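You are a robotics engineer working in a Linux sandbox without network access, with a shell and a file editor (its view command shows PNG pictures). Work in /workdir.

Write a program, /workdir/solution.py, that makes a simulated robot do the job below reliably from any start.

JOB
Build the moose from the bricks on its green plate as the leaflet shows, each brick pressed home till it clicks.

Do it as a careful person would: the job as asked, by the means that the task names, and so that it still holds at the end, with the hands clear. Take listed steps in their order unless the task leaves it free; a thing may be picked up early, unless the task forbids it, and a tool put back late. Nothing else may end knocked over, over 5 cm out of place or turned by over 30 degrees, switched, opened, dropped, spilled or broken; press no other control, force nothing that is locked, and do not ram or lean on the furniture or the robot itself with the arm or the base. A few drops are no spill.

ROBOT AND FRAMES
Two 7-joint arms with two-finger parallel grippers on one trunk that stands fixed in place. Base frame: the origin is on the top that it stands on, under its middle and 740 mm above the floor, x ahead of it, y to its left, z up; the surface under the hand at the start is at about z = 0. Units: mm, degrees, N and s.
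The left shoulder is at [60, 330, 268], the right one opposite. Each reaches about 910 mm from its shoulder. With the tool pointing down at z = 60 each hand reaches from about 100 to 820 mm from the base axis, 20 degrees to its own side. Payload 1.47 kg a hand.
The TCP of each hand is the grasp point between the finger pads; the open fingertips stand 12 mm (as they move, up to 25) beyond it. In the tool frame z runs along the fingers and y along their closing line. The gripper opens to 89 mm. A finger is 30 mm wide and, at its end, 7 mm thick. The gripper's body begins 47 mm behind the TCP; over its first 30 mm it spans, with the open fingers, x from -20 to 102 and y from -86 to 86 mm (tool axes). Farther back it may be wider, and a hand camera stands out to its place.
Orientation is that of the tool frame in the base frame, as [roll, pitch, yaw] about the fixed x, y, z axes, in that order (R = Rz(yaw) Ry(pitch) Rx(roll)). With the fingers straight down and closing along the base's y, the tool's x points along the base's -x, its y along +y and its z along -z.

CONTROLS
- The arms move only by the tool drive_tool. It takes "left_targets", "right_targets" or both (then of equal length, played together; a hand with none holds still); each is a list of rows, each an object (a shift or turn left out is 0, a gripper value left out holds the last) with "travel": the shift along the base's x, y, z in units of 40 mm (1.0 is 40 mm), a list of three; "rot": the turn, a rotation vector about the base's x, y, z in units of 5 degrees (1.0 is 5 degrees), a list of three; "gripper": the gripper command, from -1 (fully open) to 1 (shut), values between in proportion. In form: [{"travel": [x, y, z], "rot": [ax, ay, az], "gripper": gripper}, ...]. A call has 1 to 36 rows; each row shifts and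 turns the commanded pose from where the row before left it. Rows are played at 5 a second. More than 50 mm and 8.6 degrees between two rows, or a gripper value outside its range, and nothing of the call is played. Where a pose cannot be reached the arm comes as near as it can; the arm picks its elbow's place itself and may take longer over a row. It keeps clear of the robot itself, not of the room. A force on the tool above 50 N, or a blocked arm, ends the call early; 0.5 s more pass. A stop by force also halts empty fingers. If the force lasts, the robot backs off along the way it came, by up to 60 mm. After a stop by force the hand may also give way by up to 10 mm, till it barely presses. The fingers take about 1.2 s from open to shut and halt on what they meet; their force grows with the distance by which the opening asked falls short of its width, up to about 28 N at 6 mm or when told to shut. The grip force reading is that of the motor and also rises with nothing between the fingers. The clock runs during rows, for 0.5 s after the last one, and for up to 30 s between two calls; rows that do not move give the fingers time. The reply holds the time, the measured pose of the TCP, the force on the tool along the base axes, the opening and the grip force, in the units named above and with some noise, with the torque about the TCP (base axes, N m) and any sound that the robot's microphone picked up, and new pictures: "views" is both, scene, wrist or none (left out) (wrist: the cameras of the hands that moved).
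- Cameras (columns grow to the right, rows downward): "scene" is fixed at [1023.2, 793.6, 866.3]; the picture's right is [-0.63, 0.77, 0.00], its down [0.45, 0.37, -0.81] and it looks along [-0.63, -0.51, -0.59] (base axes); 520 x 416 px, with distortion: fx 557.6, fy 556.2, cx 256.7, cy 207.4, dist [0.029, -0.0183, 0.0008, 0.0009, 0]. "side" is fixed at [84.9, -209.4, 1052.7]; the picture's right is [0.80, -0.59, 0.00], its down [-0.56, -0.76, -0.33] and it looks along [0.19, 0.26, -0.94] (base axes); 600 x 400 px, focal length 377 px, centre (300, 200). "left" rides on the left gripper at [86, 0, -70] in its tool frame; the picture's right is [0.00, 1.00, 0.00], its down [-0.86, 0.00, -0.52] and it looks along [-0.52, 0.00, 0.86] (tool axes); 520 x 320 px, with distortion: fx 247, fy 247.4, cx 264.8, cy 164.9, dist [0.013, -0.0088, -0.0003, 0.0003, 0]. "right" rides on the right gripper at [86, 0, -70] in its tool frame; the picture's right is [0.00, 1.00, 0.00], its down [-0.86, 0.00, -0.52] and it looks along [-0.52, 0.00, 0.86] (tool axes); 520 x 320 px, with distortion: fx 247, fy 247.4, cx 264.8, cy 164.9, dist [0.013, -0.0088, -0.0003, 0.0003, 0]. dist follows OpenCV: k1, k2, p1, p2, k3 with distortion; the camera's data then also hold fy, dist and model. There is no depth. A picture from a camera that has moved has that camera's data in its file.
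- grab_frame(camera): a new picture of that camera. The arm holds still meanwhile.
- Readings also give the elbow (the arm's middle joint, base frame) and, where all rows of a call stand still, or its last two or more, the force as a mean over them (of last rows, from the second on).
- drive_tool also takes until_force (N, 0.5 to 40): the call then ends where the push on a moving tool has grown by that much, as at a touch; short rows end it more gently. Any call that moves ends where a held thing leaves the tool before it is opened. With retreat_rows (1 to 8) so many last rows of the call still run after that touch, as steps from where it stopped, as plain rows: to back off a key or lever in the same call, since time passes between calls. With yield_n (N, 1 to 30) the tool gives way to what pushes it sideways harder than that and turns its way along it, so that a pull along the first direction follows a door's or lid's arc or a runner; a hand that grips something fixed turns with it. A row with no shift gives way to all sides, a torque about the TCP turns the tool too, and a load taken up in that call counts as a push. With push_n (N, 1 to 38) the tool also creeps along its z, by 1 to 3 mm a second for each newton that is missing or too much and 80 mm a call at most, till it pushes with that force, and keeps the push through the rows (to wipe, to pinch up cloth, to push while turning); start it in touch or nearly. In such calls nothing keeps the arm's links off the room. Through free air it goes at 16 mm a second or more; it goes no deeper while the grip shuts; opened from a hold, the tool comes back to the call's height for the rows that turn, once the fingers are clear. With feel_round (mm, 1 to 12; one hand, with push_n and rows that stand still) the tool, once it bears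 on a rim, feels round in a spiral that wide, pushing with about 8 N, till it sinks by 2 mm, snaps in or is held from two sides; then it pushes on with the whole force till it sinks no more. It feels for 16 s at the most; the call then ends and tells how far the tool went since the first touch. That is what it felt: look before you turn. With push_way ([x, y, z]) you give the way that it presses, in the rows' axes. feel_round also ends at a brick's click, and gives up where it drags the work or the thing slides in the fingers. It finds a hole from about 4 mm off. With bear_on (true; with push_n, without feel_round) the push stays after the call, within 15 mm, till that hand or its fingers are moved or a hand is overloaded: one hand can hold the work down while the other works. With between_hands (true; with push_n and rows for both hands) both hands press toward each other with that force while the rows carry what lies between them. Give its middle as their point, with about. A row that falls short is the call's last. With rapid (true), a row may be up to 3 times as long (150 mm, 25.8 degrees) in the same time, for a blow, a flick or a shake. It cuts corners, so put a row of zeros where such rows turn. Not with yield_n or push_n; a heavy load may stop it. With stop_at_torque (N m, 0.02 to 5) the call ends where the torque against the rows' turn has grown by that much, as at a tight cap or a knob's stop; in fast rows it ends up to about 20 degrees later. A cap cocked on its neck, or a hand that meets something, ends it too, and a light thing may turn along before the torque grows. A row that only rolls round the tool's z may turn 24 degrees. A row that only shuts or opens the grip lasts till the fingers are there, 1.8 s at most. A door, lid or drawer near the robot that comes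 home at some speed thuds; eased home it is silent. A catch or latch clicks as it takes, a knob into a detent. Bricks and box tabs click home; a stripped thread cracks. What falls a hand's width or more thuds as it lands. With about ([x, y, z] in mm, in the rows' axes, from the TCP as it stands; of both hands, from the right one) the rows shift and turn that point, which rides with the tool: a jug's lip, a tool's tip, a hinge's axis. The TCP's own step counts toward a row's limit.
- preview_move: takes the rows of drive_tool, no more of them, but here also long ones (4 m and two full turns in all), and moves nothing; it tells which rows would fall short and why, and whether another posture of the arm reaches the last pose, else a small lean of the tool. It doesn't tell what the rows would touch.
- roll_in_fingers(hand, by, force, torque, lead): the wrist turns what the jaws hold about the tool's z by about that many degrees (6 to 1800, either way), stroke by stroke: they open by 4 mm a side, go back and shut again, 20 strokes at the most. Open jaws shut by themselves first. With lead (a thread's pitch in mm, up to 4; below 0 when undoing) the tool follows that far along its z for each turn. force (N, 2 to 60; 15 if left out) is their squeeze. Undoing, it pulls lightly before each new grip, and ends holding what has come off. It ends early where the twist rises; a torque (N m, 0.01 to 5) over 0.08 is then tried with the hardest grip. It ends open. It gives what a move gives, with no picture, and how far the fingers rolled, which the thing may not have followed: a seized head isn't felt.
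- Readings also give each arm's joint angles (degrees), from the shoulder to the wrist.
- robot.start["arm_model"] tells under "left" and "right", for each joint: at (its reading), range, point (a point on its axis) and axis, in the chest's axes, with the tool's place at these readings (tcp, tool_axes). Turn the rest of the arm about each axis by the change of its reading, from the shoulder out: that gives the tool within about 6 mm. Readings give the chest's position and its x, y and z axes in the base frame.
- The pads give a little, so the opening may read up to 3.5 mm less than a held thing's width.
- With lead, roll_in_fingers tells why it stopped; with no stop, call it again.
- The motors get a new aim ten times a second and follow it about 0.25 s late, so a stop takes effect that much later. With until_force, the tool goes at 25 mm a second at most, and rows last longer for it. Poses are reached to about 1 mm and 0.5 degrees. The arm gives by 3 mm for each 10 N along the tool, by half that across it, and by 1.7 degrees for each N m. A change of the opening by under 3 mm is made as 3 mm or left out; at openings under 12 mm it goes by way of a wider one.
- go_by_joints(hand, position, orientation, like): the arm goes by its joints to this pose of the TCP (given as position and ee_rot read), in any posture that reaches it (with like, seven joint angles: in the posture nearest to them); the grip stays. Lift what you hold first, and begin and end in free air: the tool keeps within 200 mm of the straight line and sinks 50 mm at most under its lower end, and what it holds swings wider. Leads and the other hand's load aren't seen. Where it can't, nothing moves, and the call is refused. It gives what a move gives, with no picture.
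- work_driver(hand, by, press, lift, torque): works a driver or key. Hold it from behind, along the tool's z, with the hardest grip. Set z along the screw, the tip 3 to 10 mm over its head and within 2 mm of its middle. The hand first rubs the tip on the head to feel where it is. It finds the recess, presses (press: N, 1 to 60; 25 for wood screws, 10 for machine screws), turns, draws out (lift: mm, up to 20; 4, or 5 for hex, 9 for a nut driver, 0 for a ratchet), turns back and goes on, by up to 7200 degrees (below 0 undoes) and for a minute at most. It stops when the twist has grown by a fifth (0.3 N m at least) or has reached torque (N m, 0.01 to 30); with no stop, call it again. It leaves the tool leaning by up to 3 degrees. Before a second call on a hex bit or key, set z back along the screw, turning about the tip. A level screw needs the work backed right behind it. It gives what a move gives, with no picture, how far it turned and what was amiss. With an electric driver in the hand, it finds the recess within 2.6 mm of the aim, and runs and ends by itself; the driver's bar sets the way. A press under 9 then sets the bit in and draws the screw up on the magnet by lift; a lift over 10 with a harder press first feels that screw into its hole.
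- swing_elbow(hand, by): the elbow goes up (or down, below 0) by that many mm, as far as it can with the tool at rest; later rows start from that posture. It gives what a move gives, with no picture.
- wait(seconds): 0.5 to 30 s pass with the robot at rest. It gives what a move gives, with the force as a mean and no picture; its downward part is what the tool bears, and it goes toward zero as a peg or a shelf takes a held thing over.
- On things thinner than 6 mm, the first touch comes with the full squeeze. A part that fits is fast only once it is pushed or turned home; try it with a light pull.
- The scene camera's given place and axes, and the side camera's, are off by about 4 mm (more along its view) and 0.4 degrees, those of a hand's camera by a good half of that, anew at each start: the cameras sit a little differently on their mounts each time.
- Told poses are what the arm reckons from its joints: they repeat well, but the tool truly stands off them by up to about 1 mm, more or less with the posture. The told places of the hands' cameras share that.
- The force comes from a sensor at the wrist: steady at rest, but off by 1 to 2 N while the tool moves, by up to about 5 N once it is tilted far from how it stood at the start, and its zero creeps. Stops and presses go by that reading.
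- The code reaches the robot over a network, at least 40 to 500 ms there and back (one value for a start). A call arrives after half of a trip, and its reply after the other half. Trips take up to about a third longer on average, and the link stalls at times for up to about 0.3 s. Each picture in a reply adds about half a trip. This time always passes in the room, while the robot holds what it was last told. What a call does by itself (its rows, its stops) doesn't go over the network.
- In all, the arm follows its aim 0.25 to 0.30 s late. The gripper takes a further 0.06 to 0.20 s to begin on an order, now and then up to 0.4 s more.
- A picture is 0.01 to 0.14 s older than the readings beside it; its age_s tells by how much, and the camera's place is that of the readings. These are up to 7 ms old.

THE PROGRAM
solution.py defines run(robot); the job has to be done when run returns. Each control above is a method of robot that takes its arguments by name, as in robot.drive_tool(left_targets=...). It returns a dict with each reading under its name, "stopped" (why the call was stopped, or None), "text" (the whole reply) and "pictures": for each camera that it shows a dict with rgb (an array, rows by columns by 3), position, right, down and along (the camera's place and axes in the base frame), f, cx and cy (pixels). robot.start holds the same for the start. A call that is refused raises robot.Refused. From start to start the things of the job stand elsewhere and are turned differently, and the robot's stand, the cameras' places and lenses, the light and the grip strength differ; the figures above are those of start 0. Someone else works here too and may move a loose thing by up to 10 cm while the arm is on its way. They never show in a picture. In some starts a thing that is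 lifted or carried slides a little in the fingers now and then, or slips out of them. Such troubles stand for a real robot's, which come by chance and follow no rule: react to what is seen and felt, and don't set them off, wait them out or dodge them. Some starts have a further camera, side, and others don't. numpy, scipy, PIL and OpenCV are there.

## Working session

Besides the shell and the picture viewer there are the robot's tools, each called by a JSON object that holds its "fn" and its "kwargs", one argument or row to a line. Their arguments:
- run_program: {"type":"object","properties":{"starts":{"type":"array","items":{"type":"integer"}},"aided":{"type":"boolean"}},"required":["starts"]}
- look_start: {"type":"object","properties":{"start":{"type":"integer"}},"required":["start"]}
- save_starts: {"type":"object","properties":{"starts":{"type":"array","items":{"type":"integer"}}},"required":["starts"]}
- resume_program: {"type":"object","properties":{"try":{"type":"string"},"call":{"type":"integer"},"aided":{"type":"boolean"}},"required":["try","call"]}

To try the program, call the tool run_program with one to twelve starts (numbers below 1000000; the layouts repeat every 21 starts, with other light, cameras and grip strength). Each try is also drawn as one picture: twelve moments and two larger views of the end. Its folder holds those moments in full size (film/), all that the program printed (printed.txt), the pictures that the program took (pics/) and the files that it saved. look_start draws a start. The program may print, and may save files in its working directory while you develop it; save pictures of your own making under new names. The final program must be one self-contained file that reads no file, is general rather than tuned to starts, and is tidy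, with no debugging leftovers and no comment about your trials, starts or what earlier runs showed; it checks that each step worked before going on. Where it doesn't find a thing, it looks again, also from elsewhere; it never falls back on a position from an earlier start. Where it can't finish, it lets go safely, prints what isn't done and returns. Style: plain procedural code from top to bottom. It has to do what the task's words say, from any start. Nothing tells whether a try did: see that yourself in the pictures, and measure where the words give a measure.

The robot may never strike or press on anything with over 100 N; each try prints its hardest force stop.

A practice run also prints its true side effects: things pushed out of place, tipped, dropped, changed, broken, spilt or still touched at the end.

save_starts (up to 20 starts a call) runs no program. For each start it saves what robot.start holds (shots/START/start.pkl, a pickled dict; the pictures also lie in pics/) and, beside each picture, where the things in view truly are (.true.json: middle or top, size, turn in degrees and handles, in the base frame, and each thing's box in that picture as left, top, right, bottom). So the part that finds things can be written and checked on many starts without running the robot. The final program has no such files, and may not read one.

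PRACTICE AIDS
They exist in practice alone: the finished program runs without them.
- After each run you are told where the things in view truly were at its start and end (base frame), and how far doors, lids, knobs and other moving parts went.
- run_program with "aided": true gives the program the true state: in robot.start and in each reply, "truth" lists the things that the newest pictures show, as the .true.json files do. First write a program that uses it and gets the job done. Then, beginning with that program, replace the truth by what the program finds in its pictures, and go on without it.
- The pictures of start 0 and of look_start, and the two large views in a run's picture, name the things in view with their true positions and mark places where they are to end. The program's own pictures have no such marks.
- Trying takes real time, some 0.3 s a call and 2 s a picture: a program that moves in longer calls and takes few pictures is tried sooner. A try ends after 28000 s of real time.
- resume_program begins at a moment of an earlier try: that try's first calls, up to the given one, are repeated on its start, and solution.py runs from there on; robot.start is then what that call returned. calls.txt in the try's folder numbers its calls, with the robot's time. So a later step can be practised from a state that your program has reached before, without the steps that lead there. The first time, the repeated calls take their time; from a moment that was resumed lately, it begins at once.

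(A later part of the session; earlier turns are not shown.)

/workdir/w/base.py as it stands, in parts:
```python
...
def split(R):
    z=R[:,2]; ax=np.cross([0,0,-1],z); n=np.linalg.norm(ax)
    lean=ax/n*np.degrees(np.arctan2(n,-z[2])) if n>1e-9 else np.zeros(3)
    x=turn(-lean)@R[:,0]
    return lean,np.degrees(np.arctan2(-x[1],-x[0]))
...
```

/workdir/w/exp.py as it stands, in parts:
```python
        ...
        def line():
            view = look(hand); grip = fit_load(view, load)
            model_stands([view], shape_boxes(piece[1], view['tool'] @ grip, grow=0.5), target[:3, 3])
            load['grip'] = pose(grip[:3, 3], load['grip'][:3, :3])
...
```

{"fn": "run_program", "kwargs": {
  "starts": [42,44,47,49,10,13],
  "aided": true
}}

```text
start 42: the program ran to its end; ended at 499 s after 361 calls; force stops 0; side effects: none; picture: runs/019_start42/film.png
truly, at the start (base frame, mm): green base plate middle [164.0, -139.0, 12.0], turned 114.0 degrees; grey two-by-two brick middle [115.0, 194.0, 12.0], turned -123.0 degrees; grey two-by-two brick middle [182.0, -285.0, 16.0], turned 92.0 degrees; white two-by-two brick middle [454.0, -123.0, 21.0], turned -107.0 degrees; brown two-by-two brick middle [392.0, 45.0, 21.0], turned -43.0 degrees; brown two-by-two brick middle [284.0, -112.0, 21.0], turned 165.0 degrees; white two-by-two brick middle [386.0, 280.0, 21.0], turned -167.0 degrees; brown two-by-six brick middle [277.0, 375.0, 21.0], turned 78.0 degrees; yellow two-by-two brick middle [292.0, 483.0, 18.0], turned 90.0 degrees; brown two-by-three brick middle [255.0, 147.0, 21.0], turned -25.0 degrees; brown two-by-four brick middle [244.0, 44.0, 21.0], turned 6.0 degrees; brown two-by-two sloped brick middle [378.0, 333.0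, 21.0], turned -118.0 degrees; brown two-by-four brick middle [430.0, -225.0, 21.0], turned -75.0 degrees; brown two-by-two brick middle [93.0, 89.0, 12.0], turned -154.0 degrees; black two-by-three sloped brick middle [376.0, -303.0, 21.0], turned -34.0 degrees; beige two-by-six building plate middle [277.0, -341.0, 14.0], turned -25.0 degrees
truly, at the end (base frame, mm): green base plate middle [168.0, -134.0, 12.0], turned 110.0 degrees; grey two-by-two brick middle [115.0, 194.0, 12.0], turned -123.0 degrees; grey two-by-two brick middle [182.0, -285.0, 16.0], turned 92.0 degrees; white two-by-two brick middle [454.0, -123.0, 21.0], turned -107.0 degrees; brown two-by-two brick middle [392.0, 45.0, 21.0], turned -43.0 degrees; brown two-by-two brick middle [284.0, -112.0, 21.0], turned 165.0 degrees; white two-by-two brick middle [386.0, 280.0, 21.0], turned -167.0 degrees; brown two-by-six brick middle [187.0, -143.0, 26.0], turned -70.0 degrees; yellow two-by-two brick middle [292.0, 483.0, 18.0], turned 90.0 degrees; brown two-by-three brick middle [255.0, 147.0, 21.0], turned -25.0 degrees; brown two-by-four brick middle [244.0, 44.0, 21.0], turned 6.0 degrees; brown two-by-two sloped brick middle [378.0, 333.0, 21.0], turned -118.0 degrees; brown two-by-four brick middle [430.0, -225.0, 21.0], turned -75.0 degrees; brown two-by-two brick middle [93.0, 89.0, 12.0], turned -154.0 degrees; black two-by-three sloped brick middle [376.0, -303.0, 21.0], turned -34.0 degrees; beige two-by-six building plate middle [277.0, -341.0, 14.0], turned -25.0 degrees
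END built 3 joints 3 clock 499.3 real 1016 cpu 57 MB 265

start 44: the program ran to its end; ended at 424 s after 361 calls; force stops 0; side effects: none; picture: runs/019_start44/film.png
truly, at the start (base frame, mm): green base plate middle [302.0, 25.0, 14.0], turned 93.0 degrees; grey two-by-two brick middle [78.0, 169.0, 12.0], turned 41.0 degrees; grey two-by-two brick middle [256.0, -126.0, 21.0], turned -10.0 degrees; white two-by-two brick middle [459.0, -75.0, 21.0], turned -116.0 degrees; brown two-by-two brick middle [400.0, -130.0, 21.0], turned 115.0 degrees; brown two-by-two brick middle [209.0, -236.0, 21.0], turned -130.0 degrees; white two-by-two brick middle [455.0, 324.0, 21.0], turned 4.0 degrees; brown two-by-six brick middle [328.0, 310.0, 21.0], turned 48.0 degrees; yellow two-by-two brick middle [207.0, 4.0, 21.0], turned -3.0 degrees; brown two-by-three brick middle [313.0, 425.0, 18.0], turned 72.0 degrees; brown two-by-four brick middle [160.0, -73.0, 12.0], turned -107.0 degrees; brown two-by-two sloped brick middle [403.0, 307.0, 21.0], turned 101.0 degrees; brown two-by-four brick middle [378.0, -251.0, 21.0], turned -69.0 degrees; brown two-by-two brick middle [233.0, 359.0, 21.0], turned 61.0 degrees; black two-by-three sloped brick middle [372.0, -423.0, 21.0], turned 169.0 degrees; beige two-by-six building plate middle [237.0, -350.0, 14.0], turned 102.0 degrees
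truly, at the end (base frame, mm): green base plate middle [303.0, 18.0, 14.0], turned 95.0 degrees; grey two-by-two brick middle [78.0, 169.0, 12.0], turned 41.0 degrees; grey two-by-two brick middle [256.0, -126.0, 21.0], turned -10.0 degrees; white two-by-two brick middle [459.0, -75.0, 21.0], turned -116.0 degrees; brown two-by-two brick middle [400.0, -130.0, 21.0], turned 115.0 degrees; brown two-by-two brick middle [209.0, -236.0, 21.0], turned -130.0 degrees; white two-by-two brick middle [455.0, 324.0, 21.0], turned 4.0 degrees; brown two-by-six brick middle [320.0, 3.0, 27.0], turned -85.0 degrees; yellow two-by-two brick middle [207.0, 4.0, 21.0], turned -3.0 degrees; brown two-by-three brick middle [313.0, 425.0, 18.0], turned 72.0 degrees; brown two-by-four brick middle [160.0, -73.0, 12.0], turned -107.0 degrees; brown two-by-two sloped brick middle [403.0, 307.0, 21.0], turned 101.0 degrees; brown two-by-four brick middle [378.0, -251.0, 21.0], turned -68.0 degrees; brown two-by-two brick middle [233.0, 359.0, 21.0], turned 61.0 degrees; black two-by-three sloped brick middle [372.0, -423.0, 21.0], turned 169.0 degrees; beige two-by-six building plate middle [237.0, -350.0, 14.0], turned 102.0 degrees
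END built 3 joints 3 clock 423.9 real 891 cpu 63 MB 265

start 47: the program ran to its end; ended at 532 s after 367 calls; force stops 0; side effects: none; picture: runs/019_start47/film.png
truly, at the start (base frame, mm): green base plate middle [310.0, -84.0, 14.0], turned -178.0 degrees; grey two-by-two brick middle [104.0, 48.0, 12.0], turned -39.0 degrees; grey two-by-two brick middle [186.0, -357.0, 17.0], turned -101.0 degrees; white two-by-two brick middle [357.0, -191.0, 21.0], turned 147.0 degrees; brown two-by-two brick middle [446.0, -113.0, 21.0], turned 166.0 degrees; brown two-by-two brick middle [251.0, 1.0, 21.0], turned -161.0 degrees; white two-by-two brick middle [374.0, 182.0, 21.0], turned -18.0 degrees; brown two-by-six brick middle [15.0, 220.0, 12.0], turned 135.0 degrees; yellow two-by-two brick middle [145.0, -10.0, 12.0], turned 165.0 degrees; brown two-by-three brick middle [324.0, 53.0, 21.0], turned 53.0 degrees; brown two-by-four brick middle [118.0, -182.0, 12.0], turned 137.0 degrees; brown two-by-two sloped brick middle [395.0, 347.0, 21.0], turned -73.0 degrees; brown two-by-four brick middle [429.0, -341.0, 21.0], turned 43.0 degrees; brown two-by-two brick middle [277.0, 137.0, 21.0], turned -91.0 degrees; black two-by-three sloped brick middle [373.0, -435.0, 21.0], turned -159.0 degrees; beige two-by-six building plate middle [288.0, -415.0, 14.0], turned 91.0 degrees
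truly, at the end (base frame, mm): green base plate middle [300.0, -85.0, 14.0], turned -179.0 degrees; grey two-by-two brick middle [104.0, 48.0, 12.0], turned -39.0 degrees; grey two-by-two brick middle [186.0, -357.0, 17.0], turned -101.0 degrees; white two-by-two brick middle [357.0, -191.0, 21.0], turned 147.0 degrees; brown two-by-two brick middle [446.0, -113.0, 21.0], turned 166.0 degrees; brown two-by-two brick middle [251.0, 1.0, 21.0], turned -161.0 degrees; white two-by-two brick middle [374.0, 182.0, 21.0], turned -18.0 degrees; brown two-by-six brick middle [284.0, -101.0, 27.0], turned -179.0 degrees; yellow two-by-two brick middle [145.0, -10.0, 12.0], turned 165.0 degrees; brown two-by-three brick middle [324.0, 53.0, 21.0], turned 53.0 degrees; brown two-by-four brick middle [118.0, -182.0, 12.0], turned 137.0 degrees; brown two-by-two sloped brick middle [395.0, 347.0, 21.0], turned -73.0 degrees; brown two-by-four brick middle [429.0, -341.0, 21.0], turned 43.0 degrees; brown two-by-two brick middle [277.0, 137.0, 21.0], turned -91.0 degrees; black two-by-three sloped brick middle [373.0, -435.0, 21.0], turned -159.0 degrees; beige two-by-six building plate middle [288.0, -415.0, 14.0], turned 91.0 degrees
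END built 3 joints 3 clock 531.6 real 924 cpu 60 MB 265

start 49: the program ran to its end; ended at 456 s after 373 calls; force stops 0; side effects: none; picture: runs/019_start49/film.png
truly, at the start (base frame, mm): green base plate middle [348.0, 27.0, 14.0], turned 91.0 degrees; grey two-by-two brick middle [253.0, -69.0, 21.0], turned 126.0 degrees; grey two-by-two brick middle [244.0, 5.0, 21.0], turned -22.0 degrees; white two-by-two brick middle [435.0, -153.0, 21.0], turned 49.0 degrees; brown two-by-two brick middle [400.0, 149.0, 21.0], turned -160.0 degrees; brown two-by-two brick middle [50.0, -113.0, 12.0], turned 3.0 degrees; white two-by-two brick middle [427.0, 457.0, 21.0], turned -146.0 degrees; brown two-by-six brick middle [180.0, 396.0, 18.0], turned -55.0 degrees; yellow two-by-two brick middle [76.0, 106.0, 12.0], turned 126.0 degrees; brown two-by-three brick middle [293.0, 390.0, 21.0], turned 178.0 degrees; brown two-by-four brick middle [148.0, -251.0, 12.0], turned -15.0 degrees; brown two-by-two sloped brick middle [441.0, 301.0, 21.0], turned -122.0 degrees; brown two-by-four brick middle [358.0, -201.0, 21.0], turned 93.0 degrees; brown two-by-two brick middle [150.0, 150.0, 12.0], turned -140.0 degrees; black two-by-three sloped brick middle [382.0, -305.0, 21.0], turned -119.0 degrees; beige two-by-six building plate middle [150.0, -75.0, 5.0], turned -108.0 degrees
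truly, at the end (base frame, mm): green base plate middle [346.0, 22.0, 14.0], turned 92.0 degrees; grey two-by-two brick middle [253.0, -69.0, 21.0], turned 126.0 degrees; grey two-by-two brick middle [244.0, 5.0, 21.0], turned -22.0 degrees; white two-by-two brick middle [435.0, -153.0, 21.0], turned 49.0 degrees; brown two-by-two brick middle [400.0, 149.0, 21.0], turned -160.0 degrees; brown two-by-two brick middle [50.0, -113.0, 12.0], turned 3.0 degrees; white two-by-two brick middle [427.0, 457.0, 21.0], turned -146.0 degrees; brown two-by-six brick middle [363.0, 7.0, 27.0], turned -88.0 degrees; yellow two-by-two brick middle [76.0, 106.0, 12.0], turned 126.0 degrees; brown two-by-three brick middle [293.0, 390.0, 21.0], turned 178.0 degrees; brown two-by-four brick middle [148.0, -251.0, 12.0], turned -15.0 degrees; brown two-by-two sloped brick middle [441.0, 301.0, 21.0], turned -122.0 degrees; brown two-by-four brick middle [358.0, -201.0, 21.0], turned 93.0 degrees; brown two-by-two brick middle [150.0, 150.0, 12.0], turned -140.0 degrees; black two-by-three sloped brick middle [382.0, -305.0, 21.0], turned -119.0 degrees; beige two-by-six building plate middle [150.0, -75.0, 5.0], turned -108.0 degrees
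END built 3 joints 3 clock 455.4 real 800 cpu 60 MB 265

start 10: the program ran to its end; ended at 405 s after 338 calls; force stops 0; side effects: none; picture: runs/019_start10/film.png
truly, at the start (base frame, mm): green base plate middle [298.0, -23.0, 14.0], turned 91.0 degrees; grey two-by-two brick middle [205.0, 406.0, 21.0], turned -47.0 degrees; grey two-by-two brick middle [254.0, -392.0, 21.0], turned -137.0 degrees; white two-by-two brick middle [369.0, 106.0, 21.0], turned -56.0 degrees; brown two-by-two brick middle [307.0, 163.0, 21.0], turned -90.0 degrees; brown two-by-two brick middle [152.0, 38.0, 21.0], turned -71.0 degrees; white two-by-two brick middle [365.0, 229.0, 21.0], turned 34.0 degrees; brown two-by-six brick middle [84.0, 132.0, 12.0], turned -113.0 degrees; yellow two-by-two brick middle [255.0, 112.0, 21.0], turned -140.0 degrees; brown two-by-three brick middle [181.0, 120.0, 21.0], turned 173.0 degrees; brown two-by-four brick middle [133.0, -96.0, 16.0], turned 91.0 degrees; brown two-by-two sloped brick middle [408.0, 326.0, 21.0], turned -116.0 degrees; brown two-by-four brick middle [327.0, -307.0, 21.0], turned -129.0 degrees; brown two-by-two brick middle [-11.0, 235.0, 12.0], turned 133.0 degrees; black two-by-three sloped brick middle [404.0, -339.0, 21.0], turned 142.0 degrees; beige two-by-six building plate middle [3.0, -133.0, 5.0], turned -85.0 degrees
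truly, at the end (base frame, mm): green base plate middle [311.0, -38.0, 14.0], turned 94.0 degrees; grey two-by-two brick middle [205.0, 406.0, 21.0], turned -47.0 degrees; grey two-by-two brick middle [254.0, -392.0, 21.0], turned -137.0 degrees; white two-by-two brick middle [369.0, 106.0, 21.0], turned -56.0 degrees; brown two-by-two brick middle [307.0, 163.0, 21.0], turned -90.0 degrees; brown two-by-two brick middle [152.0, 38.0, 21.0], turned -71.0 degrees; white two-by-two brick middle [365.0, 229.0, 21.0], turned 34.0 degrees; brown two-by-six brick middle [328.0, -53.0, 27.0], turned -86.0 degrees; yellow two-by-two brick middle [255.0, 112.0, 21.0], turned -140.0 degrees; brown two-by-three brick middle [181.0, 120.0, 21.0], turned 173.0 degrees; brown two-by-four brick middle [133.0, -96.0, 16.0], turned 91.0 degrees; brown two-by-two sloped brick middle [408.0, 326.0, 21.0], turned -116.0 degrees; brown two-by-four brick middle [327.0, -307.0, 21.0], turned -129.0 degrees; brown two-by-two brick middle [-11.0, 235.0, 12.0], turned 133.0 degrees; black two-by-three sloped brick middle [404.0, -339.0, 21.0], turned 142.0 degrees; beige two-by-six building plate middle [3.0, -133.0, 5.0], turned -85.0 degrees
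END built 3 joints 3 clock 405.2 real 815 cpu 50 MB 267

start 13: the program ran to its end; ended at 590 s after 429 calls; force stops 0; side effects: none; picture: runs/019_start13/film.png
truly, at the start (base frame, mm): green base plate middle [348.0, -73.0, 14.0], turned 91.0 degrees; grey two-by-two brick middle [106.0, 53.0, 12.0], turned -55.0 degrees; grey two-by-two brick middle [254.0, -345.0, 21.0], turned -18.0 degrees; white two-by-two brick middle [375.0, -225.0, 21.0], turned 6.0 degrees; brown two-by-two brick middle [406.0, 56.0, 21.0], turned 108.0 degrees; brown two-by-two brick middle [280.0, -417.0, 21.0], turned 159.0 degrees; white two-by-two brick middle [448.0, 175.0, 21.0], turned 98.0 degrees; brown two-by-six brick middle [26.0, 209.0, 12.0], turned 6.0 degrees; yellow two-by-two brick middle [217.0, -136.0, 21.0], turned 90.0 degrees; brown two-by-three brick middle [349.0, 317.0, 21.0], turned -52.0 degrees; brown two-by-four brick middle [76.0, -152.0, 12.0], turned 24.0 degrees; brown two-by-two sloped brick middle [417.0, 324.0, 21.0], turned 57.0 degrees; brown two-by-four brick middle [456.0, -334.0, 21.0], turned 177.0 degrees; brown two-by-two brick middle [157.0, 144.0, 12.0], turned 163.0 degrees; black two-by-three sloped brick middle [423.0, -412.0, 21.0], turned 103.0 degrees; beige two-by-six building plate middle [193.0, -73.0, 13.0], turned 156.0 degrees
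truly, at the end (base frame, mm): green base plate middle [347.0, -67.0, 14.0], turned 91.0 degrees; grey two-by-two brick middle [106.0, 53.0, 12.0], turned -55.0 degrees; grey two-by-two brick middle [254.0, -345.0, 21.0], turned -18.0 degrees; white two-by-two brick middle [375.0, -225.0, 21.0], turned 6.0 degrees; brown two-by-two brick middle [406.0, 56.0, 21.0], turned 108.0 degrees; brown two-by-two brick middle [280.0, -417.0, 21.0], turned 159.0 degrees; white two-by-two brick middle [448.0, 175.0, 21.0], turned 98.0 degrees; brown two-by-six brick middle [364.0, -83.0, 27.0], turned 91.0 degrees; yellow two-by-two brick middle [217.0, -136.0, 21.0], turned 90.0 degrees; brown two-by-three brick middle [349.0, 317.0, 21.0], turned -52.0 degrees; brown two-by-four brick middle [76.0, -152.0, 12.0], turned 24.0 degrees; brown two-by-two sloped brick middle [417.0, 324.0, 21.0], turned 57.0 degrees; brown two-by-four brick middle [456.0, -334.0, 21.0], turned 177.0 degrees; brown two-by-two brick middle [157.0, 144.0, 12.0], turned 163.0 degrees; black two-by-three sloped brick middle [466.0, -459.0, 21.0], turned 101.0 degrees; beige two-by-six building plate middle [193.0, -73.0, 13.0], turned 156.0 degrees
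END built 3 joints 3 clock 590.0 real 1094 cpu 65 MB 265
```

```bash
cd /workdir/w && grep -h "push" ../runs/019_*/log.txt | sed 's/ from.*//' | cut -c1-170; cat > t21.py <<'E'
import glob,numpy as np,cv2
R=[l.split() for f in sorted(glob.glob('/workdir/runs/019_*/log.txt')) for l in open(f) if l.startswith('PROBE')]
keys=sorted({(r[1],r[2],r[3]) for r in R}); ims=[]
A=np.array([[float(x) for x in r[4:]] for r in R])
print(np.histogram(A[:,4],np.arange(1,5.1,.25)))
def panel(a,t):
    im=np.full((300,300,3),255,np.uint8); cv2.line(im,(150,0),(150,300),(200,200,200)); cv2.line(im,(0,150),(300,150),(200,200,200)); cv2.circle(im,(150,150),60,(200,200,200))
    for r in a:
        p=(r[0:2]+2*r[2:4])/3; h=r[4]
        cv2.circle(im,(int(150+60*p[0]),int(150-60*p[1])),4,(0,160,0) if h<3.3 else (0,160,255) if h<3.75 else (0,0,220),-1)
    cv2.putText(im,t,(3,15),0,.5,(0,0,0)); cv2.rectangle(im,(0,0),(299,299),(0,0,0)); return im
for k in keys:
    a=A[[tuple(r[1:4])==k for r in R]]; ims.append(panel(a,' '.join(k)))
    print(k,'h',np.round(np.percentile(a[:,4],[5,25,50,75,95]),1),'F at miss',np.round(-a[a[:,4]>3.75,7].mean(),1),'drift',np.round((a[:,2:4]-a[:,:2]).mean(0),2),np.round((a[:,2:4]-a[:,:2]).std(0),2),'out',a[0,8:])
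ims.append(panel(A,'all')); ims+=[ims[0]*0]*(-len(ims)%5)
cv2.imwrite('a.png',np.vstack([np.hstack(ims[i:i+5]) for i in range(0,len(ims),5)]))
E
python3 t21.py
```

```text
  push 3.8/14 3.5/22 1.1/24 0.4/31 CLICK
  push 1.8/3 0.1/3 -0.5/5 CLICK
  push 2.4/3(0.04) 0.6/3(-0.03) -0.5/8(0.02) -0.6/8r(0.02) CLICK
  push 3.0/10 2.9/14 2.7/19 0.6/23 0.4/28 -1.1/29 CLICK
  push 2.5/2 -0.2/2 CLICK
  push 4.2/4(-0.08) 2.7/4(-0.08) 1.4/5(-0.06) CLICK
  push 3.0/9 2.9/16 2.7/22 2.3/25 -0.3/28 CLICK
  push 3.7/5 3.6/8
  push 3.3/2(0.01) 3.3/8(0.00)
  push 3.6/12 3.5/18 3.1/25 0.8/25 -0.0/32 CLICK
  push 2.8/1 -0.1/3 -0.1/7 CLICK
  push 4.8/7(0.02)
  push 3.2/11 3.1/16 3.0/21 2.6/26 -0.1/28 CLICK
  push 2.4/1 0.0/2 -0.2/10 CLICK
  push 2.4/2(-0.02) 0.4/3(0.01) -0.8/5(-0.04) CLICK
  push 4.1/10 3.9/18 3.7/22 1.6/23 1.2/28 -0.0/32 CLICK
  push 3.1/1 2.8/6 2.8/6 2.7/7
  push 2.4/2(-0.02) 1.1/4(0.02) -0.5/4(-0.03) CLICK
(array([ 0,  0,  0,  0,  2,  2, 13, 25, 21, 11, 36, 70, 68, 24,  6,  4]), array([1.  , 1.25, 1.5 , 1.75, 2.  , 2.25, 2.5 , 2.75, 3.  , 3.25, 3.5 ,
       3.75, 4.  , 4.25, 4.5 , 4.75, 5.  ]))
('10', '1', 'right') h [2.9 3.7 3.9 4.1 4.3] F at miss 3.5 drift [-0.02  0.18] [0.52 0.34] out [ 0.94 -0.35]
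('10', '2', 'right') h [2.8 2.9 3.9 4.1 4.2] F at miss 4.4 drift [0.15 0.11] [0.47 0.23] out [ 0.97 -0.25]
('13', '1', 'left') h [2.9 3.  3.9 4.  4. ] F at miss 3.7 drift [-0.09 -0.08] [0.41 0.28] out [ 0.39 -0.92]
('13', '2', 'left') h [2.9 3.7 3.9 4.1 5.8] F at miss 3.6 drift [-0.26 -0.2 ] [0.59 0.4 ] out [ 1.   -0.03]
('42', '1', 'left') h [3.1 4.  4.3 4.4 4.5] F at miss 4.6 drift [0.12 0.19] [0.45 0.4 ] out [ 0.95 -0.31]
('42', '2', 'left') h [2.7 3.1 3.6 4.  4.1] F at miss 3.4 drift [-0.11  0.36] [0.36 0.34] out [0.99 0.13]
('44', '1', 'left') h [3.  3.8 4.  4.1 4.2] F at miss 3.9 drift [0.19 0.33] [0.38 0.28] out [0.65 0.76]
('44', '2', 'left') h [2.7 3.6 3.8 4.9 5.2] F at miss 4.6 drift [ 0.18 -0.15] [0.48 0.39] out [0.88 0.48]
('47', '1', 'right') h [2.5 3.7 3.9 3.9 4. ] F at miss 3.5 drift [-0.02 -0.2 ] [0.48 0.43] out [ 0.99 -0.12]
('47', '2', 'right') h [2.8 3.7 3.9 4.2 4.3] F at miss 4.4 drift [-0.08  0.11] [0.47 0.29] out [0.98 0.18]
('49', '1', 'left') h [2.2 3.1 3.7 3.9 4. ] F at miss 3.3 drift [-0.21  0.1 ] [0.46 0.26] out [0.97 0.23]
('49', '2', 'left') h [2.7 3.  3.7 4.  4.1] F at miss 3.3 drift [-0.01 -0.02] [0.5  0.35] out [ 0.99 -0.14]
```

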